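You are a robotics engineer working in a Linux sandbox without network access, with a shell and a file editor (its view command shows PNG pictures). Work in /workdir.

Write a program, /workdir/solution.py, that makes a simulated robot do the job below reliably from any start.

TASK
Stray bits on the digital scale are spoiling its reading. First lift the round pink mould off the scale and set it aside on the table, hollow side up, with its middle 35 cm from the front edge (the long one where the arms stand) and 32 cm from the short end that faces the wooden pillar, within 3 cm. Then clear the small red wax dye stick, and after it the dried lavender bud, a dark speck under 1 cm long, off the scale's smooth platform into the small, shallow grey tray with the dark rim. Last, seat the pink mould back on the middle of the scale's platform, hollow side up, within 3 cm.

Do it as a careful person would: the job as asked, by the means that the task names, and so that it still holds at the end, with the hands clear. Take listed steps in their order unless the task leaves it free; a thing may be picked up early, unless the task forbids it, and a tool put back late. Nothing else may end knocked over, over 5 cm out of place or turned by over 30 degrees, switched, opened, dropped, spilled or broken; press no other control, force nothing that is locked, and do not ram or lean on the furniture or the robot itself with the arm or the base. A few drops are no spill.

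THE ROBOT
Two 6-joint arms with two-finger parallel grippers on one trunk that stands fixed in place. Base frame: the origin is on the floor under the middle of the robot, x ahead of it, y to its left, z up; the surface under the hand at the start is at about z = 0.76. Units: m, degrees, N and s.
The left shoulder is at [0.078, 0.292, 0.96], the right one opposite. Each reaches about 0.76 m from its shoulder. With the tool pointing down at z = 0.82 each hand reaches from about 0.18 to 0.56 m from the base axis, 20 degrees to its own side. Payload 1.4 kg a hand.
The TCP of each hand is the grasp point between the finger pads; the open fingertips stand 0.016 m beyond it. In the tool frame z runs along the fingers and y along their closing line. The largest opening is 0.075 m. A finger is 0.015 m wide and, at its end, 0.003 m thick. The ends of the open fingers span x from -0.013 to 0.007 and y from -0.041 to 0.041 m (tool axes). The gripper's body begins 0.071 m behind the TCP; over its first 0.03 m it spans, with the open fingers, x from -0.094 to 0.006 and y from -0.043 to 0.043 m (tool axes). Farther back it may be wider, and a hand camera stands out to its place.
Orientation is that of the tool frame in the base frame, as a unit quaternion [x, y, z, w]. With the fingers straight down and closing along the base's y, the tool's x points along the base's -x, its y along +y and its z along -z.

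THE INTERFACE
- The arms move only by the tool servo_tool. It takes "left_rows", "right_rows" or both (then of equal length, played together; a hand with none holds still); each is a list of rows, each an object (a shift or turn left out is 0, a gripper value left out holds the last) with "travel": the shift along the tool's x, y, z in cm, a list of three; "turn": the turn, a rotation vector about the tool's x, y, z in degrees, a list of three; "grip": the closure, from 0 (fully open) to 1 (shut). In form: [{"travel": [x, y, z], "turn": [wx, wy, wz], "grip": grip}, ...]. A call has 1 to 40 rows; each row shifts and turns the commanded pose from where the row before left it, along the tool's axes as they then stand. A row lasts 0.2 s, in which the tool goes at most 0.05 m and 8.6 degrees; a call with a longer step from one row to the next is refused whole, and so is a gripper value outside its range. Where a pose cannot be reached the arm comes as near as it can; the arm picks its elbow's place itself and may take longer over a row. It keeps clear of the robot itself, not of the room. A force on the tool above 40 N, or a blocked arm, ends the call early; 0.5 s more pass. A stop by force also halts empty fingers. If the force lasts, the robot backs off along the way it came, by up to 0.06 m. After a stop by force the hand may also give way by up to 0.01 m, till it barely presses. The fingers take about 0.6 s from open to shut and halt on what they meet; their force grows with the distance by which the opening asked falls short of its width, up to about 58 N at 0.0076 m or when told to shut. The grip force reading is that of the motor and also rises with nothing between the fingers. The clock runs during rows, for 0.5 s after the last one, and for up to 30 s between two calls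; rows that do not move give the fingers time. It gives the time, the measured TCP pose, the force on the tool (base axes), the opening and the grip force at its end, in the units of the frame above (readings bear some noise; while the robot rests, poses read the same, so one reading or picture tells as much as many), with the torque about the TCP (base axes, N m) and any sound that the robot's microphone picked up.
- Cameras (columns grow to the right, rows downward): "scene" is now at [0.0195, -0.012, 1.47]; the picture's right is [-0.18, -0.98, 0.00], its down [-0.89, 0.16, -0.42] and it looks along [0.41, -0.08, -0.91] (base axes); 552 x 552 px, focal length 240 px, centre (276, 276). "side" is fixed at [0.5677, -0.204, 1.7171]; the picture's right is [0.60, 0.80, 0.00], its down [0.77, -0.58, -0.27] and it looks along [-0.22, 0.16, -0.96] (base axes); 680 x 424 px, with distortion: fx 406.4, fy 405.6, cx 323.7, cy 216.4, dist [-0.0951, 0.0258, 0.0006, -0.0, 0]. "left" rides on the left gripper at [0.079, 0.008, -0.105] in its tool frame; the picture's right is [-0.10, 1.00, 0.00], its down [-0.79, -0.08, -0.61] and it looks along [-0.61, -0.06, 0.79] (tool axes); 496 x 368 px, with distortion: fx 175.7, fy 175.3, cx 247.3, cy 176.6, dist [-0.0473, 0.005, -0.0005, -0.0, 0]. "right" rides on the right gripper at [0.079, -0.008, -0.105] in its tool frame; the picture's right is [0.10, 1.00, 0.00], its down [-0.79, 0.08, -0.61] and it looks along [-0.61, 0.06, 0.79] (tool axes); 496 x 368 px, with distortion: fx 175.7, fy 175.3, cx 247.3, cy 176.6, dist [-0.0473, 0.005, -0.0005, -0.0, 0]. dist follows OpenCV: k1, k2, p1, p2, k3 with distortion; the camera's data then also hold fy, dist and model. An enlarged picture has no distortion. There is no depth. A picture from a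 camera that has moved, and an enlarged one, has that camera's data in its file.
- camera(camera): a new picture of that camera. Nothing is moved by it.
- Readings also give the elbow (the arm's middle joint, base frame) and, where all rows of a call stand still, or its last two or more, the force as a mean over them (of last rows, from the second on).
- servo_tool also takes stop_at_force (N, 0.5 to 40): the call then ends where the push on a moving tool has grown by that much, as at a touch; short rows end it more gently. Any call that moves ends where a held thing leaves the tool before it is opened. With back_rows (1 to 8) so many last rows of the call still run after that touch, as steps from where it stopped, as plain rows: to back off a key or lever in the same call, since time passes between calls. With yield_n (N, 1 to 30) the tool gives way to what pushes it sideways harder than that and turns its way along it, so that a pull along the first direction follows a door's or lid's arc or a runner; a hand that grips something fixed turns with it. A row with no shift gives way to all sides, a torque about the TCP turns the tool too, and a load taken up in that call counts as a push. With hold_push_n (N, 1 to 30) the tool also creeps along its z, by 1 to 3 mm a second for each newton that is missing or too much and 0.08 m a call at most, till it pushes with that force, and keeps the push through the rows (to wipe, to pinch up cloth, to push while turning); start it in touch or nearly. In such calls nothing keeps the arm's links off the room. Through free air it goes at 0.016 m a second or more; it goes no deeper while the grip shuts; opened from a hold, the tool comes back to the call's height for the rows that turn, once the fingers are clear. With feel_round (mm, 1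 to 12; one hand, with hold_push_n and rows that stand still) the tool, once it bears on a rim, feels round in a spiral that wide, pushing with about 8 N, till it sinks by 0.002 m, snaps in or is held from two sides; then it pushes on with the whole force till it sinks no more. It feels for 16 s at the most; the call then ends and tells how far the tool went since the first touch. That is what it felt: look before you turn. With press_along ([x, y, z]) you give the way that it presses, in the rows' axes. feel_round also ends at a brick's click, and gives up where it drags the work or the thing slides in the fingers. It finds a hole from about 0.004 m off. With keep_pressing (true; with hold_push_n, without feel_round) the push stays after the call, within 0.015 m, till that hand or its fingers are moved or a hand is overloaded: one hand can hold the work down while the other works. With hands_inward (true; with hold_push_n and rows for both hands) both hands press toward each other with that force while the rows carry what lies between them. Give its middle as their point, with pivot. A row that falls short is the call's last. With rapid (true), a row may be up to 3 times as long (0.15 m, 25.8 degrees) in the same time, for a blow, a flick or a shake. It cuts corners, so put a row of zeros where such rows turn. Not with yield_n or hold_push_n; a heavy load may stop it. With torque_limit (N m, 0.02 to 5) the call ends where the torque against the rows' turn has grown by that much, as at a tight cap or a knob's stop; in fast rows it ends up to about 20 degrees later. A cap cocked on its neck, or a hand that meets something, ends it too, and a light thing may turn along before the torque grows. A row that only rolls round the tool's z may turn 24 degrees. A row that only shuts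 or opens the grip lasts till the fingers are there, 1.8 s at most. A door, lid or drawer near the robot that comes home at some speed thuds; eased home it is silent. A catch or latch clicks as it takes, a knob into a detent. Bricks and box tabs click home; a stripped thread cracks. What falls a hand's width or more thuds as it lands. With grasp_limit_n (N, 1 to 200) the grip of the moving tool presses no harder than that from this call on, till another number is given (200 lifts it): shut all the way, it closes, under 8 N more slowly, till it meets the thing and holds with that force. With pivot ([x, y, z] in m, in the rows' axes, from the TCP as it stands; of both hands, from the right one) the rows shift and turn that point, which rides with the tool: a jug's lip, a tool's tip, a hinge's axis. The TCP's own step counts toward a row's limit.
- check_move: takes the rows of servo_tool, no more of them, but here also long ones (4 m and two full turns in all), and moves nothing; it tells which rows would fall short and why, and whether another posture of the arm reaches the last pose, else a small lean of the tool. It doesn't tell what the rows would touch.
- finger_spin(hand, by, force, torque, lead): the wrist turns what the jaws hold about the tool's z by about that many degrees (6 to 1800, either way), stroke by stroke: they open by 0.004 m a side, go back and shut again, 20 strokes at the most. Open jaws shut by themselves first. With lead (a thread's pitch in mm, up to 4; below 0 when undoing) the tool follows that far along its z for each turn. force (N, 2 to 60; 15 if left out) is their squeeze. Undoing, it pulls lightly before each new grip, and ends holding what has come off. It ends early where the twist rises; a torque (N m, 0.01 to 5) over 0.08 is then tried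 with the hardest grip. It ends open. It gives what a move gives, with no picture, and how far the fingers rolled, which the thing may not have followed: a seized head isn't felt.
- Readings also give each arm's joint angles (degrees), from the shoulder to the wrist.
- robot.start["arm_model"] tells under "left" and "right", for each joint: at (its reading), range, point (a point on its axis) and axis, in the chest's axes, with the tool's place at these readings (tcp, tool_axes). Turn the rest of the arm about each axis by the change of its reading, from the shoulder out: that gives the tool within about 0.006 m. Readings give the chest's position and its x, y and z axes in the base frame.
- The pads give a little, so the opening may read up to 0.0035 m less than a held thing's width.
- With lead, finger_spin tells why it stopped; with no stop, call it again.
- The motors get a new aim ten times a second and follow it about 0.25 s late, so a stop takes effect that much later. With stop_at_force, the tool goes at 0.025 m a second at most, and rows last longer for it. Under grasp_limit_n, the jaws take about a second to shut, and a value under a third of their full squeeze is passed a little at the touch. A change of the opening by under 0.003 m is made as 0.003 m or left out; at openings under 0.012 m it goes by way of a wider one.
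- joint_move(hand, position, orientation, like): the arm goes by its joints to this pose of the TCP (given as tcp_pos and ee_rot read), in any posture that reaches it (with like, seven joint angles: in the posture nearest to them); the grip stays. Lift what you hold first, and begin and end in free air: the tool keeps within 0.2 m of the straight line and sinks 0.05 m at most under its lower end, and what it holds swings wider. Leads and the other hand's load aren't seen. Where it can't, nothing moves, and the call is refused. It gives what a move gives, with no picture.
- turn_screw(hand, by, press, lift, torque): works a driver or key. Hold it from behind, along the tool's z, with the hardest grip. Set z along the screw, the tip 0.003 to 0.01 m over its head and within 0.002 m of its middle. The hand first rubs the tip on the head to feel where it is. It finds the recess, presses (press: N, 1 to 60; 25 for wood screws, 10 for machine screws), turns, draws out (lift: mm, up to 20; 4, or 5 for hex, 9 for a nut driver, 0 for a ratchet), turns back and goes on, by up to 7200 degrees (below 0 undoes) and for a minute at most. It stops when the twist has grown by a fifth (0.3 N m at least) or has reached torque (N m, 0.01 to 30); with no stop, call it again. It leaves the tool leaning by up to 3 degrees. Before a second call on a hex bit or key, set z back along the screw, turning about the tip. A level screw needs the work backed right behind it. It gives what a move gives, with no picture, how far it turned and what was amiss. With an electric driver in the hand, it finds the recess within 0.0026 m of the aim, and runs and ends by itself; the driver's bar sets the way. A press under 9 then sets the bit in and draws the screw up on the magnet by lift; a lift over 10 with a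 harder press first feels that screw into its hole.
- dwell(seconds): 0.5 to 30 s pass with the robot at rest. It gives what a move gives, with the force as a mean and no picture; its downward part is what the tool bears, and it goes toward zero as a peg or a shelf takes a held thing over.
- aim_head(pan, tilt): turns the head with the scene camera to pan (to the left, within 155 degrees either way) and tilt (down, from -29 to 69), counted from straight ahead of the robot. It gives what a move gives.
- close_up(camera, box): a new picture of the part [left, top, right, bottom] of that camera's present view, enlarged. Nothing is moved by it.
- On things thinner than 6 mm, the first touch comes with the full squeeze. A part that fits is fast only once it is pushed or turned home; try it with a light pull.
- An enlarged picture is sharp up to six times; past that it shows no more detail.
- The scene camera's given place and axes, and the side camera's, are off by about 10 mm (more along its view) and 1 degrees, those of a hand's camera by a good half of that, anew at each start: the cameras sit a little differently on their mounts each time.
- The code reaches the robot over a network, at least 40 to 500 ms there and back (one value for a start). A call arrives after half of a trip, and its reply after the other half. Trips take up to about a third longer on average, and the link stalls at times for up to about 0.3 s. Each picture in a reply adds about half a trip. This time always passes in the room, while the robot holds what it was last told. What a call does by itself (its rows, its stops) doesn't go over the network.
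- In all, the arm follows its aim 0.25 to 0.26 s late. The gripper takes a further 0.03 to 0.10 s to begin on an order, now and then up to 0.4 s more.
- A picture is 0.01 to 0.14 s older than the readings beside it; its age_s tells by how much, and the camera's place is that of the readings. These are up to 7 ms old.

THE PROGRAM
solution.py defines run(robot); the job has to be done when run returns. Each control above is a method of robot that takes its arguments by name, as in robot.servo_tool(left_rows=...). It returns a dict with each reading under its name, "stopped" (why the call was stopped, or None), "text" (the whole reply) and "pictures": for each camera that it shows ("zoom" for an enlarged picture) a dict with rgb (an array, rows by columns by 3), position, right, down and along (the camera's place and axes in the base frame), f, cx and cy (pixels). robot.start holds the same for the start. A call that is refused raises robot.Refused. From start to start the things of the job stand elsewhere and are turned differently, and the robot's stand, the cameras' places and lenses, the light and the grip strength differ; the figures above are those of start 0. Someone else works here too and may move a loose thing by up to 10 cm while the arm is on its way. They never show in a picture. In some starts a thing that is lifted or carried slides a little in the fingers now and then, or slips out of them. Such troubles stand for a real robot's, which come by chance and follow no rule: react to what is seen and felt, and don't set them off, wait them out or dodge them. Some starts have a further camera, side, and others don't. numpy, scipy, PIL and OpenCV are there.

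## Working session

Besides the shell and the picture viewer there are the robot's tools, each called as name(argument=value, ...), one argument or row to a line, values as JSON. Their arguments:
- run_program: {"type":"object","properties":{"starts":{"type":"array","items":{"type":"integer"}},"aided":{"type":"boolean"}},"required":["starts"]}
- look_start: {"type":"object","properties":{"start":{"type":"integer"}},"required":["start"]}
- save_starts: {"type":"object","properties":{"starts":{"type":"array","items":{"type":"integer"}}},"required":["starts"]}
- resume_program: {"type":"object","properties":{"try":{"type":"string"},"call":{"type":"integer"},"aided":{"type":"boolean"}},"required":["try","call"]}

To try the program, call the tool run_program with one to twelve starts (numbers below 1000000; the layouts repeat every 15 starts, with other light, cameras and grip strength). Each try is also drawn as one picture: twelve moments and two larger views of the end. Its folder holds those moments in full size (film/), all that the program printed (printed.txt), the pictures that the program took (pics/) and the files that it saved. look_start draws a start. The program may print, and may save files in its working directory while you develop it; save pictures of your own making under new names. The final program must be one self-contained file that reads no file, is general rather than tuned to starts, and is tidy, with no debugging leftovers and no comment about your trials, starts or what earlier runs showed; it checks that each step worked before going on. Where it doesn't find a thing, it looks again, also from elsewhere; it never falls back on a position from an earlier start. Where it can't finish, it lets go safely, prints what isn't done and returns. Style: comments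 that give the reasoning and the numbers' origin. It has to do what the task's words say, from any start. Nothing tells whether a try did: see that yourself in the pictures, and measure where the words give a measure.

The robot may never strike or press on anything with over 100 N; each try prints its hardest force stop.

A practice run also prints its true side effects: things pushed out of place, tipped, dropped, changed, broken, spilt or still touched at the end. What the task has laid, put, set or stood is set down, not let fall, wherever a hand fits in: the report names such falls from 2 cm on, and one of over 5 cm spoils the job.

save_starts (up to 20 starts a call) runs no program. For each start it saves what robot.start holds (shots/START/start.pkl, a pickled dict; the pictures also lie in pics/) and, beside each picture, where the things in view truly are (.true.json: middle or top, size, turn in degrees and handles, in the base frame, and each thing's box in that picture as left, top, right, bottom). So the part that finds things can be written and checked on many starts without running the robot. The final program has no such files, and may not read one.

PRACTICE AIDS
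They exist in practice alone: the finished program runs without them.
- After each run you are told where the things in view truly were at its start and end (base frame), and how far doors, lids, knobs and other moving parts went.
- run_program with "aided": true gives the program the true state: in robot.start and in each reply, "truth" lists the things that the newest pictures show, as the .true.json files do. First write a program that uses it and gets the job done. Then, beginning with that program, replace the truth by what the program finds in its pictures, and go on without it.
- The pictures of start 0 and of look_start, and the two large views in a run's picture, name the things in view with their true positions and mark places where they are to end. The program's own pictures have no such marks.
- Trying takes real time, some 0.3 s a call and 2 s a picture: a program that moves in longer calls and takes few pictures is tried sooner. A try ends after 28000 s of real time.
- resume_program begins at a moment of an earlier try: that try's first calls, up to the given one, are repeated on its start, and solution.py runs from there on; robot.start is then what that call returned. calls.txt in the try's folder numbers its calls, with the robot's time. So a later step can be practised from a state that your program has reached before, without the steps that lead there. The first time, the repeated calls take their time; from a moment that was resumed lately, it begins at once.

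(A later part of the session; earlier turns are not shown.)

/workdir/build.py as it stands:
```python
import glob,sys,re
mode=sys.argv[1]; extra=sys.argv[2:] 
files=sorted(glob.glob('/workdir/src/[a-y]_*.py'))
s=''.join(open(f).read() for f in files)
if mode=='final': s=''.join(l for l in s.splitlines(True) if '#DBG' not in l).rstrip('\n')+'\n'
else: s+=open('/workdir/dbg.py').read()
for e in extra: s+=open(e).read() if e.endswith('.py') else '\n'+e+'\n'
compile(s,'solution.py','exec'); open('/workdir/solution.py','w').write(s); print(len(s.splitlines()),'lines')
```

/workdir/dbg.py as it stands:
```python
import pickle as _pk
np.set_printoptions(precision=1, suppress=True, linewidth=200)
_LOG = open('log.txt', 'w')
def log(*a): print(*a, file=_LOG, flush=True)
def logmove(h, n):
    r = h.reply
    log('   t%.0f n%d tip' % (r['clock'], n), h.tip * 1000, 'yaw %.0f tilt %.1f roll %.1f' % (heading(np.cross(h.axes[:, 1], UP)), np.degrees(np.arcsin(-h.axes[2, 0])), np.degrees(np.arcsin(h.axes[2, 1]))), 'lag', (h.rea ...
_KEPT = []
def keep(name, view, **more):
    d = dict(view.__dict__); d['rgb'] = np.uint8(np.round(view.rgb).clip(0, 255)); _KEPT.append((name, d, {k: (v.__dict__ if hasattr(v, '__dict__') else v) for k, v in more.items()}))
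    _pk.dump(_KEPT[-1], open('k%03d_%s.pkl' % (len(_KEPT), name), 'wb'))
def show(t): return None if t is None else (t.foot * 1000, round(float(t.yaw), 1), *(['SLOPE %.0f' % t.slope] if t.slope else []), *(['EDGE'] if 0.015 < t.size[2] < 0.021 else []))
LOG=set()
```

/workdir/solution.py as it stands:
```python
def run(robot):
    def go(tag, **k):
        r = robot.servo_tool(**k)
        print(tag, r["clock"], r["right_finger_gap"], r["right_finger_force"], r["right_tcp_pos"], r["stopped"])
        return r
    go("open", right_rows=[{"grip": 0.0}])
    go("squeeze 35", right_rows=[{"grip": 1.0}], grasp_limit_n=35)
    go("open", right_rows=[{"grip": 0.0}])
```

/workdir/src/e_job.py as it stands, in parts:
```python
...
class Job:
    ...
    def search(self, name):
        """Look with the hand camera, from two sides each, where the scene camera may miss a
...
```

```bash
cd /workdir; python - <<'E'
import re,glob,numpy as np,collections
for f in sorted(glob.glob('/workdir/runs/0*/log.txt')):
    lines=open(f).read().splitlines()
    for i,l in enumerate(lines):
        if l.startswith('TROUBLE'):
            out=[]
            for k in lines[i-1:i+3]:
                m=re.search(r' n(\d+) tip.* gap (\S+) (\S+)',k)
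                out.append('%s/%s'%(m[2],m[3]) if m else k[:50])
            print(f[14:28],out)
E
```

```text
012_start4/log ['46.2/0.1', 'TROUBLE a move ended early: stopped in row 5 (righ', ' travel [ 480.  -116.8  827.9   23.9    7.7] [ 529', '25.2/0.1']
012_start4/log ['45.5/0.0', 'TROUBLE a move ended early: stopped in row 1 (righ', ' travel [ 502.1 -146.6  825.4  -11.4    4.6] [ 506', '0.0/22.4']
012_start9/log ['  inspect stick (array([413.5, -50.3, 884.5]), 155', 'TROUBLE the arm does not reach the place for the s', '55.1/0.1', ' travel [460.7  -7.6 836.   -0.8  17.7] [ 205. -45']
013_start10/lo ['75.1/0.1', 'TROUBLE dropped on purpose', '75.1/0.1', '75.1/0.0']
013_start10/lo ['  inspect mould None was (array([417.5,  39.8, 801', 'TROUBLE the mould is not where it was', '75.1/0.1', ' travel [396.1  20.6 858.9  43.9  11.9] [ 205. -45']
013_start10/lo ['  inspect mould None was (array([420.3,  43.7, 801', 'TROUBLE the mould is not where it was', '75.1/0.0', '75.1/0.1']
013_start10/lo ['  inspect mould None was (array([424.8,  36.5, 801', 'TROUBLE the mould is not where it was', '75.1/0.1', '75.1/0.0']
013_start10/lo ['  inspect mould None was (array([425. ,  37.8, 801', 'TROUBLE the mould is not where it was', '75.1/0.0', ' travel [406.   16.2 858.5  42.3  11.9] [ 205. -45']
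013_start10/lo ['  inspect mould None was (array([425. ,  36.7, 801', 'TROUBLE the mould is not where it was', '75.1/0.1', ' travel [406.1  15.7 858.   41.9  11.7] [ 205. -45']
013_start10/lo ['  inspect mould None was (array([425.4,  37.9, 801', 'TROUBLE the mould is not where it was', '75.1/0.1', ' travel [406.7  15.6 859.9  42.   11.9] [ 205. -45']
013_start10/lo ['  inspect mould None was (array([425.3,  38. , 801', 'TROUBLE the mould is not where it was', '75.1/0.0', ' travel [406.2  15.  858.   42.   11.8] [ 205. -45']
013_start11/lo ['75.0/0.0', 'TROUBLE dropped on purpose', '75.0/0.1', '75.0/0.1']
013_start11/lo ['  inspect mould None was (array([469.2, -37.4, 760', 'TROUBLE the mould is not where it was', '75.0/0.0', ' travel [447.7 -24.  859.  -27.1  12.7] [ 205. -45']
013_start11/lo ['  inspect mould None was (array([457.5, -34.5, 760', 'TROUBLE the mould is not where it was', '75.0/0.1', '75.0/0.1']
013_start11/lo ['  inspect mould None was (array([451.9, -34.4, 760', 'TROUBLE the mould is not where it was', '75.0/0.1', '75.0/0.1']
013_start11/lo ['  inspect mould None was (array([449.9, -34.5, 760', 'TROUBLE the mould is not where it was', '75.0/0.1', '75.0/0.0']
013_start11/lo ['  inspect mould None was (array([447.3, -36.2, 760', 'TROUBLE the mould is not where it was', '75.0/0.1', '75.0/0.0']
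013_start11/lo ['  inspect mould None was (array([451.3, -38.3, 760', 'TROUBLE the mould is not where it was', '75.0/0.0', '75.0/0.0']
013_start11/lo ['  inspect mould None was (array([445.6, -34.5, 760', 'TROUBLE the mould is not where it was', '75.0/0.0', '75.0/0.1']
013_start13/lo ['74.9/0.1', 'TROUBLE dropped on purpose', '74.9/0.0', '74.9/0.1']
013_start13/lo ['  inspect mould None was (array([437.8, -24.2, 801', 'TROUBLE the mould is not where it was', '74.9/0.1', ' travel [416.7 -45.3 865.9  35.3   9.8] [ 205. -45']
013_start13/lo ['  inspect mould None was (array([428.8, -15.9, 801', 'TROUBLE the mould is not where it was', '74.9/0.1', ' travel [406.2 -34.4 858.   38.1   9.1] [ 205. -45']
013_start13/lo ['  inspect mould None was (array([437.3, -24.3, 801', 'TROUBLE the mould is not where it was', '74.9/0.1', ' travel [417.4 -45.1 864.6  35.   10.1] [ 205. -45']
013_start13/lo ['  inspect mould None was (array([430.7, -18. , 801', 'TROUBLE the mould is not where it was', '74.9/0.1', '74.9/0.1']
013_start13/lo ['  inspect mould None was (array([437.6, -24.1, 801', 'TROUBLE the mould is not where it was', '74.9/0.0', ' travel [416.8 -45.3 865.3  35.3  10. ] [ 205. -45']
013_start13/lo ['  inspect mould None was (array([430.5, -18.1, 801', 'TROUBLE the mould is not where it was', '74.9/0.1', '74.9/0.1']
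013_start13/lo ['  inspect mould None was (array([437.3, -24.8, 801', 'TROUBLE the mould is not where it was', '74.9/0.2', ' travel [415.2 -46.3 865.3  35.2   9.8] [ 205. -45']
013_start14/lo ['75.0/0.1', 'TROUBLE dropped on purpose', '75.0/0.1', '75.0/0.1']
013_start6/log ['75.0/0.1', 'TROUBLE dropped on purpose', '75.0/0.0', '75.0/0.0']
013_start7/log ['75.1/0.0', 'TROUBLE dropped on purpose', '75.1/0.0', '75.1/0.0']
014_start20/lo ['55.9/0.0', 'TROUBLE a move ended early: stopped in row 8 (righ', '67.6/0.1', '67.6/0.1']
014_start20/lo ['  inspect mould None was (array([468.6, -32.3, 760', 'TROUBLE the mould is not where it was', '74.7/0.0', '74.7/0.1']
014_start20/lo ['  inspect mould None was (array([470.2, -40. , 760', 'TROUBLE the mould is not where it was', '74.7/0.1', '74.7/0.1']
014_start20/lo ['  inspect mould None was (array([470.3, -39. , 760', 'TROUBLE the mould is not where it was', '74.7/0.0', '74.7/0.0']
014_start20/lo ['  inspect mould None was (array([470. , -39.5, 760', 'TROUBLE the mould is not where it was', '74.7/0.0', '74.7/0.0']
014_start20/lo ['  inspect mould None was (array([470.4, -38.9, 760', 'TROUBLE the mould is not where it was', '74.7/0.1', '74.7/0.1']
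014_start20/lo ['  inspect mould None was (array([470.3, -39. , 760', 'TROUBLE the mould is not where it was', '74.7/0.0', '74.7/0.1']
014_start20/lo ['  inspect mould None was (array([470.7, -39.1, 760', 'TROUBLE the mould is not where it was', '74.7/0.1', '74.7/0.2']
014_start22/lo ['  inspect bud None was (array([362.8,  22.9, 801. ', 'TROUBLE the bud is not where it was', '33.1/0.0', '33.1/0.1']
015_start0/log ['74.9/0.1', 'TROUBLE dropped on purpose', '74.9/0.0', '74.9/0.0']
015_start0/log ['  inspect mould (array([322.3, 146.5, 787.4]), -17', 'TROUBLE the mould keeps moving', '74.9/0.0', ' travel [298.1 148.3 871.4] [ 205. -450.  915.] ya']
015_start0/log ['  inspect mould (array([321.9, 146.9, 787.7]), -16', 'TROUBLE the mould keeps moving', '74.9/0.1', ' travel [303.3 146.3 861.8] [ 205. -450.  915.] ya']
015_start0/log ['  inspect mould (array([321.9, 146.3, 787.8]), -17', 'TROUBLE the mould keeps moving', '74.9/0.0', ' travel [301.  147.5 868.3] [ 205. -450.  915.] ya']
015_start0/log ['  inspect mould (array([322.1, 146.2, 787.5]), -17', 'TROUBLE the mould keeps moving', '74.9/0.1', ' travel [302.2 148.7 875. ] [ 205. -450.  915.] ya']
015_start0/log ['  inspect mould (array([321.7, 146.5, 787.8]), -17', 'TROUBLE the mould keeps moving', '74.9/0.0', ' travel [297.4 147.  869.1] [ 205. -450.  915.] ya']
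015_start0/log ['  inspect mould (array([325.7, 146.4, 785.5]), -16', 'TROUBLE the mould keeps moving', '74.9/0.0', '74.9/0.0']
015_start0/log ['  inspect mould (array([321.7, 146.6, 787.9]), -16', 'TROUBLE the mould keeps moving', '74.9/0.1', ' travel [301.1 146.6 863.9] [ 205. -450.  915.] ya']
015_start10/lo ['75.1/0.1', 'TROUBLE dropped on purpose', '75.1/0.2', '75.1/0.1']
015_start12/lo ['74.9/0.1', 'TROUBLE dropped on purpose', '74.9/0.1', '74.9/0.1']
015_start12/lo ['74.9/0.0', 'TROUBLE dropped on purpose', '74.9/0.1', '74.9/0.1']
015_start2/log ['75.1/0.1', 'TROUBLE dropped on purpose', '75.1/0.0', '75.1/0.0']
015_start2/log ['  inspect mould (array([302.8, 130.1, 786.4]), 177', 'TROUBLE the mould keeps moving', '75.1/0.0', '75.1/0.1']
015_start2/log ['  inspect mould (array([303.1, 130.3, 786.1]), -17', 'TROUBLE the mould keeps moving', '75.1/0.0', '75.1/0.2']
015_start2/log ['  inspect mould (array([303.1, 129.9, 786.3]), 178', 'TROUBLE the mould keeps moving', '75.1/0.1', '75.1/0.1']
015_start2/log ['  inspect mould (array([303.8, 130.5, 784.6]), 179', 'TROUBLE the mould keeps moving', '75.1/0.0', '75.1/0.1']
015_start2/log ['  inspect mould (array([303.2, 130.5, 786.5]), -16', 'TROUBLE the mould keeps moving', '75.1/0.0', '75.1/0.0']
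015_start2/log ['  inspect mould (array([304.1, 130.5, 784.9]), -17', 'TROUBLE the mould keeps moving', '75.1/0.0', '75.1/0.0']
015_start2/log ['  inspect mould (array([304.2, 130.6, 785. ]), -16', 'TROUBLE the mould keeps moving', '75.1/0.0', '75.1/0.1']
015_start4/log ['75.1/0.0', 'TROUBLE dropped on purpose', '75.1/0.0', '75.1/0.1']
015_start7/log ['75.1/0.0', 'TROUBLE dropped on purpose', '75.1/0.0', '75.1/0.1']
016_start0/log ['74.9/0.2', 'TROUBLE dropped on purpose', '74.9/0.1', '74.9/0.1']
016_start0/log ['  inspect mould (array([314.1, 146.6, 791.8]), -17', 'TROUBLE the mould keeps moving', '74.9/0.1', ' travel [289.3 145.3 871.1] [ 205. -450.  915.] ya']
016_start0/log ['  inspect mould (array([315. , 146.6, 791.3]), -17', 'TROUBLE the mould keeps moving', '74.9/0.0', ' travel [290.5 145.7 870.9] [ 205. -450.  915.] ya']
016_start0/log ['  inspect mould None was (array([ 268.9, -110.7,  ', 'TROUBLE the mould is not where it was', '74.9/0.0', '74.9/0.1']
016_start0/log ['74.9/0.2', 'TROUBLE dropped on purpose', '74.9/0.0', '74.9/0.0']
016_start0/log ['74.9/0.0', 'TROUBLE a finger has landed on something', '74.9/0.1', '74.9/0.1']
016_start0/log ['74.9/0.0', 'TROUBLE a finger has landed on something', '74.9/0.1', '74.9/0.0']
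016_start0/log ['74.9/0.1', 'TROUBLE a finger has landed on something', '74.9/0.1', '74.9/0.1']
016_start0/log ['74.9/0.1', 'TROUBLE a finger has landed on something', '74.9/0.2', '74.9/0.2']
016_start0/log ['74.9/0.0', 'TROUBLE a finger has landed on something', '74.9/0.1', '74.9/0.0']
016_start0/log ['74.9/0.1', 'TROUBLE a finger has landed on something', '74.9/0.1', '74.9/0.1']
016_start4/log ['75.1/0.0', 'TROUBLE dropped on purpose', '75.1/0.0', '75.1/0.0']
016_start4/log ['75.1/0.1', 'TROUBLE dropped on purpose', '75.1/0.1', '75.1/0.1']
016_start5/log ['75.0/0.0', 'TROUBLE dropped on purpose', '75.0/0.0', '75.0/0.0']
016_start7/log ['75.1/0.0', 'TROUBLE dropped on purpose', '75.1/0.1', '75.1/0.0']
016_start7/log ['75.1/0.1', 'TROUBLE dropped on purpose', '75.1/0.1', '75.1/0.0']
018_start0/log ['74.9/0.1', 'TROUBLE dropped on purpose', '74.9/0.0', '74.9/0.2']
018_start1/log ['75.1/0.1', 'TROUBLE dropped on purpose', '75.1/0.1', '75.1/0.0']
018_start1/log ['  inspect mould None was (array([238.4, 102.1, 785', 'TROUBLE the mould is not where it was', '75.1/0.1', '75.1/0.2']
018_start1/log ['  inspect mould None was (array([234. , 104.4, 782', 'TROUBLE the mould is not where it was', '75.1/0.0', '75.1/0.2']
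018_start1/log ['  inspect mould None was (array([238.2, 102.7, 785', 'TROUBLE the mould is not where it was', '75.1/0.1', '75.1/0.1']
018_start1/log ['  inspect mould None was (array([237.8, 102.3, 785', 'TROUBLE the mould is not where it was', '75.1/0.1', '75.1/0.1']
018_start1/log ['  inspect mould None was (array([235.3, 104.2, 782', 'TROUBLE the mould is not where it was', '75.1/0.1', '75.1/0.0']
018_start1/log ['  inspect mould None was (array([235.5, 103.4, 782', 'TROUBLE the mould is not where it was', '75.1/0.1', '75.1/0.1']
018_start1/log ['  inspect mould None was (array([238. , 102.3, 785', 'TROUBLE the mould is not where it was', '75.1/0.0', '75.1/0.0']
018_start3/log ['75.1/0.0', 'TROUBLE dropped on purpose', '75.1/0.1', '75.1/0.1']
018_start9/log ['75.1/0.1', 'TROUBLE dropped on purpose', '75.1/0.1', '75.1/0.2']
019_start0/log ['74.9/0.0', 'TROUBLE dropped on purpose', '74.9/0.0', '74.9/0.1']
019_start0/log [' choose mould cost 18 [537.3 -64.2 766. ] yaw 26 1', 'TROUBLE the arm does not reach the place for the m', '74.9/0.1', "SURVEY {'tray': (array([ 425.5, -121. ,  760. ]), "]
019_start0/log [' choose mould cost 18 [537.3 -64.2 766. ] yaw 26 1', 'TROUBLE the arm does not reach the place for the m', '74.9/0.0', "SURVEY {'tray': (array([ 425.5, -121. ,  760. ]), "]
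019_start0/log [' choose mould cost 18 [537.3 -64.2 766. ] yaw 26 1', 'TROUBLE the arm does not reach the place for the m', '74.9/0.1', "SURVEY {'tray': (array([ 425.5, -121. ,  760. ]), "]
019_start0/log [' choose mould cost 18 [537.3 -64.2 766. ] yaw 26 1', 'TROUBLE the arm does not reach the place for the m', '74.9/0.1', "SURVEY {'tray': (array([ 425.5, -120.9,  760. ]), "]
019_start0/log [' choose mould cost 18 [537.3 -64.2 766. ] yaw 26 1', 'TROUBLE the arm does not reach the place for the m', '74.9/0.0', "SURVEY {'tray': (array([ 425.5, -121. ,  760. ]), "]
019_start0/log [' choose mould cost 18 [537.3 -64.2 766. ] yaw 26 1', 'TROUBLE the arm does not reach the place for the m', '74.9/0.1', "SURVEY {'tray': (array([ 425.6, -121. ,  760. ]), "]
019_start0/log [' choose mould cost 18 [537.3 -64.2 766. ] yaw 26 1', 'TROUBLE the arm does not reach the place for the m', '74.9/0.1', "SURVEY {'tray': (array([ 425.5, -121. ,  760. ]), "]
019_start1/log ['75.1/0.0', 'TROUBLE dropped on purpose', '75.1/0.1', '75.1/0.1']
019_start1/log ['  inspect mould (array([243.7, 102. , 788.7]), 179', 'TROUBLE the mould keeps moving', '75.1/0.0', '75.1/0.1']
019_start1/log ['  inspect mould (array([243.1, 101.8, 788.3]), 179', 'TROUBLE the mould keeps moving', '75.1/0.1', '75.1/0.1']
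019_start1/log ['  inspect mould (array([243.5, 101.7, 788.7]), 179', 'TROUBLE the mould keeps moving', '75.1/0.1', '75.1/0.1']
019_start1/log ['  inspect mould (array([243.4, 102. , 788.6]), 179', 'TROUBLE the mould keeps moving', '75.1/0.0', '75.1/0.1']
019_start1/log ['  inspect mould (array([243.4, 102. , 788.8]), 179', 'TROUBLE the mould keeps moving', '75.1/0.0', '75.1/0.1']
019_start1/log ['  inspect mould (array([243.8, 101.8, 788.7]), 179', 'TROUBLE the mould keeps moving', '75.1/0.1', '75.1/0.1']
019_start1/log ['  inspect mould (array([243.2, 101.9, 788.3]), 179', 'TROUBLE the mould keeps moving', '75.1/0.1', '75.1/0.1']
019_start6/log ['75.0/0.0', 'TROUBLE dropped on purpose', '75.0/0.1', '75.0/0.1']
019_start6/log ['75.0/0.1', 'TROUBLE a finger has landed on something', '75.0/0.2', '75.0/0.1']
019_start6/log ['75.0/0.0', 'TROUBLE a finger has landed on something', '75.0/0.0', '75.0/0.1']
019_start6/log ['75.0/0.0', 'TROUBLE a finger has landed on something', '75.0/0.1', '75.0/0.0']
019_start6/log ['75.0/0.0', 'TROUBLE a finger has landed on something', '75.0/0.0', '75.0/0.1']
019_start6/log ['75.0/0.0', 'TROUBLE a finger has landed on something', '75.0/0.1', '75.0/0.0']
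019_start6/log ['75.0/0.0', 'TROUBLE a finger has landed on something', '75.0/0.1', '75.0/0.1']
019_start6/log ['75.0/0.1', 'TROUBLE a finger has landed on something', '75.0/0.0', '75.0/0.0']
020_start0/log ['74.9/0.0', 'TROUBLE dropped on purpose', '74.9/0.1', '74.9/0.2']
020_start0/log ['  learn [0.  0.  0.2] [0. 0. 0.] -> error [14.7 20', 'TROUBLE the mould keeps moving', '74.9/0.1', ' travel [ 374.9 -136.7  904.5] [ 205. -450.  915.]']
020_start0/log ['  learn [-0. -0. -0.] [0. 0. 0.] -> error [14.7 19', 'TROUBLE the mould keeps moving', '74.9/0.0', ' travel [ 372.1 -138.1  903.5] [ 205. -450.  915.]']
020_start0/log ['  learn [0.  0.  0.3] [0. 0. 0.] -> error [14.6 20', 'TROUBLE the mould keeps moving', '74.9/0.1', ' travel [ 374.2 -134.3  903. ] [ 205. -450.  915.]']
020_start0/log ['  learn [0.  0.  0.2] [0. 0. 0.] -> error [14.7 20', 'TROUBLE the mould keeps moving', '74.9/0.0', ' travel [ 373.5 -137.   903.7] [ 205. -450.  915.]']
020_start0/log ['  learn [0.  0.  0.2] [0. 0. 0.] -> error [14.7 20', 'TROUBLE the mould keeps moving', '74.9/0.1', ' travel [ 371.5 -136.5  903.6] [ 205. -450.  915.]']
020_start0/log ['  learn [-0.  -0.  -0.3] [0. 0. 0.] -> error [14.6', 'TROUBLE the mould keeps moving', '74.9/0.2', ' travel [ 371.4 -134.9  902. ] [ 205. -450.  915.]']
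020_start0/log ['  inspect mould None was (array([ 417.2, -120.9,  ', 'TROUBLE the mould is not where it was', '74.9/0.1', ' travel [ 393.2 -142.1  866.4] [ 205. -450.  915.]']
020_start0/log ['  learn [-0. -0. -0.] [0. 0. 0.] -> error [14.7 20', 'TROUBLE the mould keeps moving', '74.9/0.0', ' travel [ 368.2 -139.   902.4] [ 205. -450.  915.]']
020_start1/log ['75.1/0.1', 'TROUBLE dropped on purpose', '75.1/0.1', '75.1/0.1']
020_start1/log ['== clear the stick into the tray', 'TROUBLE the arm does not reach the place for the s', '75.1/0.1', "SURVEY {'tray': (array([ 245.8, -109. ,  760. ]), "]
020_start1/log ["SURVEY {'tray': (array([ 245.8, -109. ,  760. ]), ", 'TROUBLE the arm does not reach the place for the s', '75.1/0.1', "SURVEY {'tray': (array([ 245.8, -108.9,  760. ]), "]
020_start1/log ["SURVEY {'tray': (array([ 245.8, -108.9,  760. ]), ", 'TROUBLE the arm does not reach the place for the s', '75.1/0.0', "SURVEY {'tray': (array([ 245.8, -108.9,  760. ]), "]
020_start1/log ["SURVEY {'tray': (array([ 245.8, -108.9,  760. ]), ", 'TROUBLE the arm does not reach the place for the s', '75.1/0.1', "SURVEY {'tray': (array([ 245.8, -108.9,  760. ]), "]
020_start1/log ["SURVEY {'tray': (array([ 245.8, -108.9,  760. ]), ", 'TROUBLE the arm does not reach the place for the s', '75.1/0.2', "SURVEY {'tray': (array([ 245.7, -109. ,  760. ]), "]
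020_start1/log ["SURVEY {'tray': (array([ 245.7, -109. ,  760. ]), ", 'TROUBLE the arm does not reach the place for the s', '75.1/0.1', "SURVEY {'tray': (array([ 245.8, -108.9,  760. ]), "]
020_start1/log ["SURVEY {'tray': (array([ 245.8, -108.9,  760. ]), ", 'TROUBLE the arm does not reach the place for the s', '75.1/0.2', "SURVEY {'tray': (array([ 245.8, -108.9,  760. ]), "]
020_start1/log ["SURVEY {'tray': (array([ 245.8, -108.9,  760. ]), ", 'TROUBLE the arm does not reach the place for the s', '75.1/0.0', "SURVEY {'tray': (array([ 245.8, -109.1,  760. ]), "]
020_start6/log ['75.0/0.1', 'TROUBLE dropped on purpose', '75.0/0.1', '75.0/0.0']
020_start8/log ['74.9/0.0', 'TROUBLE dropped on purpose', '74.9/0.0', '74.9/0.1']
021_start0/log ['74.9/0.1', 'TROUBLE dropped on purpose', '74.9/0.0', '74.9/0.2']
021_start1/log ['75.1/0.1', 'TROUBLE dropped on purpose', '75.1/0.1', '75.1/0.1']
021_start1/log ['  neighbour bud None was (array([295.2,  20.2, 801', 'TROUBLE the mould keeps moving', '75.1/0.1', '75.1/0.1']
021_start1/log ['33.7/0.1', 'TROUBLE dropped on purpose', '45.5/0.1', '45.5/0.0']
021_start1/log ['16.3/0.0', 'TROUBLE dropped on purpose', '28.1/0.1', '28.1/0.1']
021_start2/log ['75.1/0.1', 'TROUBLE dropped on purpose', '75.1/0.0', '75.1/0.0']
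021_start2/log ['  inspect mould (array([294.5, 130.4, 784.6]), -17', 'TROUBLE the mould keeps moving', '75.1/0.0', ' travel [266.9 125.1 859. ] [ 205. -450.  915.] ya']
021_start2/log ['75.1/0.1', 'TROUBLE a finger has landed on something', '75.1/0.1', '75.1/0.1']
021_start2/log ['75.1/0.0', 'TROUBLE a finger has landed on something', '75.1/0.1', '75.1/0.0']
021_start2/log ['  inspect mould (array([296.1, 129.4, 784.9]), -17', 'TROUBLE the mould keeps moving', '75.1/0.1', ' travel [271.3 124.6 857.6] [ 205. -450.  915.] ya']
021_start2/log ['75.1/0.1', 'TROUBLE a finger has landed on something', '75.1/0.1', '75.1/0.2']
021_start2/log ['75.1/0.1', 'TROUBLE a finger has landed on something', '75.1/0.1', '75.1/0.2']
021_start2/log ['75.1/0.2', 'TROUBLE a finger has landed on something', '75.1/0.0', '75.1/0.0']
021_start3/log ['75.1/0.1', 'TROUBLE dropped on purpose', '75.1/0.1', '75.1/0.1']
021_start3/log ['33.5/0.0', 'TROUBLE dropped on purpose', '45.4/0.0', '45.4/0.2']
021_start3/log ['  inspect stick None was (array([258.8,  60.4, 760', 'TROUBLE the stick is not where it was', '54.3/0.1', '54.3/0.1']
021_start3/log ['  inspect stick None was (array([258.8,  60.4, 760', 'TROUBLE the stick is not where it was', '54.5/0.0', '54.5/0.1']
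021_start3/log ['  inspect stick None was (array([258.7,  60.4, 760', 'TROUBLE the stick is not where it was', '54.5/0.1', '54.5/0.1']
021_start3/log ['  inspect stick None was (array([258.8,  60.4, 760', 'TROUBLE the stick is not where it was', '53.5/0.0', '53.5/0.0']
021_start3/log ['  inspect stick None was (array([258.8,  60.4, 760', 'TROUBLE the stick is not where it was', '55.1/0.0', '55.1/0.0']
021_start3/log ['  inspect stick None was (array([258.8,  60.4, 760', 'TROUBLE the stick is not where it was', '55.1/0.1', '55.1/0.0']
021_start3/log ['  inspect stick None was (array([258.8,  60.4, 760', 'TROUBLE the stick is not where it was', '55.4/0.1', '55.4/0.1']
021_start4/log ['75.1/0.1', 'TROUBLE dropped on purpose', '75.1/0.0', '75.1/0.1']
021_start4/log ['33.3/0.0', 'TROUBLE dropped on purpose', '45.5/0.1', '45.5/0.1']
021_start4/log ['16.3/0.1', 'TROUBLE dropped on purpose', '28.1/0.1', '28.1/0.0']
021_start5/log ['74.8/0.0', 'TROUBLE dropped on purpose', '74.8/0.1', '74.8/0.2']
021_start5/log ['33.5/0.0', 'TROUBLE dropped on purpose', '45.5/0.0', '45.5/0.0']
021_start5/log ['16.2/0.0', 'TROUBLE dropped on purpose', '28.2/0.0', '28.2/0.0']
021_start6/log ['75.0/0.0', 'TROUBLE dropped on purpose', '75.0/0.1', '75.0/0.0']
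021_start6/log ['33.6/0.0', 'TROUBLE dropped on purpose', '45.4/0.0', '45.4/0.1']
021_start6/log ['16.5/0.0', 'TROUBLE dropped on purpose', '28.3/0.1', '28.3/0.0']
021_start6/log ['19.3/0.0', 'TROUBLE the fingers do not find the ground at the ', '31.4/0.0', '31.4/0.0']
021_start6/log ['19.3/0.1', 'TROUBLE the fingers do not find the ground at the ', '31.4/0.1', '31.4/0.1']
021_start6/log ['21.3/0.1', 'TROUBLE the fingers do not find the ground at the ', '33.3/0.1', '33.3/0.0']
021_start6/log ['21.3/0.1', 'TROUBLE the fingers do not find the ground at the ', '33.3/0.1', '33.3/0.0']
021_start6/log ['21.3/0.1', 'TROUBLE the fingers do not find the ground at the ', '33.3/0.0', '33.3/0.1']
021_start6/log ['20.4/0.0', 'TROUBLE the fingers do not find the ground at the ', '32.5/0.2', '32.5/0.1']
021_start6/log ['20.4/0.0', 'TROUBLE the fingers do not find the ground at the ', '32.5/0.0', '32.5/0.1']
021_start7/log ['75.1/0.0', 'TROUBLE dropped on purpose', '75.1/0.1', '75.1/0.0']
021_start7/log ['33.3/0.0', 'TROUBLE dropped on purpose', '45.5/0.1', '45.5/0.0']
021_start7/log ['16.3/0.1', 'TROUBLE dropped on purpose', '28.1/0.2', '28.1/0.0']
022_start10/lo ['33.5/0.2', 'TROUBLE dropped on purpose', '45.4/0.0', '45.4/0.1']
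022_start10/lo ['33.5/0.0', 'TROUBLE dropped on purpose', '45.6/0.0', '45.6/0.1']
022_start10/lo ['16.5/0.1', 'TROUBLE dropped on purpose', '28.4/0.0', '28.4/0.1']
022_start10/lo ['16.5/0.1', 'TROUBLE dropped on purpose', '28.6/0.1', '28.6/0.0']
022_start10/lo ['0.0/7.3', 'TROUBLE the bud is not in the fingers', '11.9/0.2', '11.9/0.0']
022_start10/lo ['20.0/0.0', 'TROUBLE the fingers do not find the ground at the ', '32.1/0.0', '32.1/0.0']
022_start11/lo ['33.4/0.0', 'TROUBLE dropped on purpose', '45.4/0.1', '45.4/0.1']
022_start11/lo ['33.6/0.1', 'TROUBLE dropped on purpose', '45.6/0.1', '45.6/0.0']
022_start11/lo ['42.4/0.0', 'TROUBLE a finger has landed on something', '54.4/0.1', '54.4/0.0']
022_start11/lo ['16.4/0.2', 'TROUBLE dropped on purpose', '28.4/0.0', '28.4/0.0']
022_start11/lo ['  inspect bud None was (array([321.4,  94.2, 760. ', 'TROUBLE the bud is not where it was', '31.4/0.0', '31.4/0.1']
022_start11/lo ['  inspect bud None was (array([321.4,  94.4, 760. ', 'TROUBLE the bud is not where it was', '33.4/0.0', '33.4/0.0']
022_start11/lo ['  inspect bud None was (array([321.4,  94. , 760. ', 'TROUBLE the bud is not where it was', '33.4/0.1', '33.4/0.1']
022_start11/lo ['  inspect bud None was (array([321.4,  94. , 760. ', 'TROUBLE the bud is not where it was', '33.4/0.0', '33.4/0.0']
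022_start11/lo ['  inspect bud None was (array([321.4,  94.1, 760. ', 'TROUBLE the bud is not where it was', '33.6/0.1', '33.6/0.0']
022_start11/lo ['21.6/0.6', 'TROUBLE the fingers do not find the ground at the ', '33.6/0.1', '33.6/0.0']
022_start11/lo ['  inspect bud None was (array([320.9,  94.3, 760. ', 'TROUBLE the bud is not where it was', '33.6/0.1', '33.6/0.0']
022_start3/log ['33.5/0.0', 'TROUBLE dropped on purpose', '45.4/0.1', '45.4/0.0']
022_start3/log ['33.5/0.1', 'TROUBLE dropped on purpose', '45.4/0.1', '45.4/0.0']
022_start3/log ['16.5/0.1', 'TROUBLE dropped on purpose', '28.4/0.1', '28.4/0.1']
022_start3/log ['16.5/0.0', 'TROUBLE dropped on purpose', '28.4/0.1', '28.4/0.1']
022_start3/log ['19.7/0.0', 'TROUBLE the fingers do not find the ground at the ', '31.6/0.1', '31.6/0.0']
022_start6/log ['33.6/0.1', 'TROUBLE dropped on purpose', '45.4/0.1', '45.4/0.1']
022_start6/log ['33.6/0.0', 'TROUBLE dropped on purpose', '45.6/0.1', '45.6/0.1']
022_start6/log ['16.5/0.0', 'TROUBLE dropped on purpose', '28.3/0.0', '28.3/0.1']
022_start6/log ['  inspect bud None was (array([256.3,  59.1, 760. ', 'TROUBLE the bud is not where it was', '31.4/0.0', '31.4/0.1']
022_start6/log ['16.5/0.0', 'TROUBLE dropped on purpose', '28.3/0.1', '28.3/0.0']
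022_start8/log ['33.4/0.0', 'TROUBLE dropped on purpose', '45.6/0.1', '45.6/0.0']
022_start8/log ['33.4/0.1', 'TROUBLE dropped on purpose', '45.6/0.1', '45.6/0.0']
022_start8/log ['16.3/0.1', 'TROUBLE dropped on purpose', '28.5/0.2', '28.5/0.0']
022_start8/log ['16.3/0.0', 'TROUBLE dropped on purpose', '28.5/0.0', '28.5/0.1']
022_start9/log ['33.5/0.1', 'TROUBLE dropped on purpose', '45.6/0.0', '45.6/0.1']
022_start9/log ['33.5/0.1', 'TROUBLE dropped on purpose', '45.6/0.0', '45.6/0.1']
022_start9/log ['41.6/0.0', 'TROUBLE a finger has landed on something', '53.5/0.0', '53.5/0.0']
022_start9/log ['41.6/0.0', 'TROUBLE a finger has landed on something', '53.7/0.1', '53.7/0.1']
022_start9/log ['16.5/0.1', 'TROUBLE dropped on purpose', '28.6/0.0', '28.6/0.1']
022_start9/log ['16.5/0.1', 'TROUBLE dropped on purpose', '28.4/0.0', '28.4/0.2']
023_start32/lo ['  inspect mould None was (array([397.6, 161.7, 801', 'TROUBLE the mould is not where it was', '75.1/0.1', '75.1/0.2']
025_start51/lo ['== set the mould aside', 'TROUBLE the arm does not reach the place for the m', '75.0/0.0', ' travel [383.2  33.7 860.3] [ 205. -450.  915.] ya']
025_start51/lo ["SURVEY {'tray': (array([ 647.6, -254.7,  760. ]), ", 'TROUBLE the arm does not reach the place for the m', '75.0/0.2', "SURVEY {'tray': (array([ 647.7, -254.5,  760. ]), "]
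025_start51/lo ["SURVEY {'tray': (array([ 647.7, -254.5,  760. ]), ", 'TROUBLE the arm does not reach the place for the m', '75.0/0.0', "SURVEY {'tray': (array([ 647.6, -254.8,  760. ]), "]
025_start51/lo ["SURVEY {'tray': (array([ 647.6, -254.8,  760. ]), ", 'TROUBLE the arm does not reach the place for the m', '75.0/0.0', "SURVEY {'mould': (array([338.6, 150.1, 801. ]), 0."]
025_start51/lo ["SURVEY {'mould': (array([338.6, 150.1, 801. ]), 0.", 'TROUBLE the arm does not reach the place for the m', '75.0/0.1', "SURVEY {'mould': (array([338.6, 148.9, 801. ]), 0."]
025_start51/lo ["SURVEY {'mould': (array([338.6, 148.9, 801. ]), 0.", 'TROUBLE the arm does not reach the place for the m', '75.0/0.1', "SURVEY {'bud': (array([299.4,  58.8, 801. ]), 91.1"]
025_start51/lo [' search mould (array([336.7, 150.8, 804.6]), 0.0)', 'TROUBLE the arm does not reach the place for the m', '75.0/0.1', ' travel [331.  164.1 863.9] [ 205. -450.  915.] ya']
025_start51/lo ["SURVEY {'bud': (array([299.3,  58.8, 801. ]), 89.2", 'TROUBLE the arm does not reach the place for the m', '75.0/0.0', "SURVEY {'bud': (array([299.3,  58.8, 801. ]), 89.4"]
034_start51/lo ['  inspect bud None was (array([299.1,  59.2, 801. ', 'TROUBLE the bud is not where it was', '31.6/0.0', '31.6/0.1']
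034_start51/lo ['45.2/0.0', 'TROUBLE a move ended early: stopped in row 7 (righ', '57.2/0.1', '57.2/0.1']
037_start1010/ ['52.4/0.1', 'TROUBLE a move ended early: stopped in row 8 (righ', '64.2/0.0', '64.2/0.1']
040_start36/lo ['  inspect mould (array([ 323.1, -134.8,  766.3]), ', 'TROUBLE the mould is not where it was', '75.0/0.0', '75.0/0.1']
```

```bash
cd /workdir; cat > scan.py <<'E'
import sys,glob,re
for f in sorted(glob.glob('/workdir/runs/%s_*/log.txt'%sys.argv[1]),key=lambda f:int(re.search(r'start(\d+)',f)[1])):
    L=open(f).read().splitlines()
    off=[(int(m[1]),float(m[2])) for l in L for m in [re.search(r'off by (\d+) mm (\S+) deg',l)] if m]
    fz=max(abs(float(m[1])) for l in L for m in [re.search(r' Fz (\S+)',l)] if m)
    ev=[]
    for i,l in enumerate(L):
        if l.startswith('=='): step=l[3:14]
        if l.startswith(('TROUBLE','GIVEUP')): ev.append(step+': '+l[:110])
        if 'LOST' in l: ev.append(l[l.index('LOST'):])
        if 'out of reach' in l: ev.append(l[l.index('out of reach'):][40:160])
        if l.startswith(' set down'):
            b=re.search(r'gap (\S+) (\S+)',L[i+1])
            if float(b[2])>2: ev.append('release retried')
    print(re.search(r'start\d+',f)[0],'surveys',sum(l.startswith('SURVEY') for l in L),'off',max(o[0] for o in off),max(o[1] for o in off),'Fz',fz,ev)
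E
python build.py dev
```

```text
1924 lines
```

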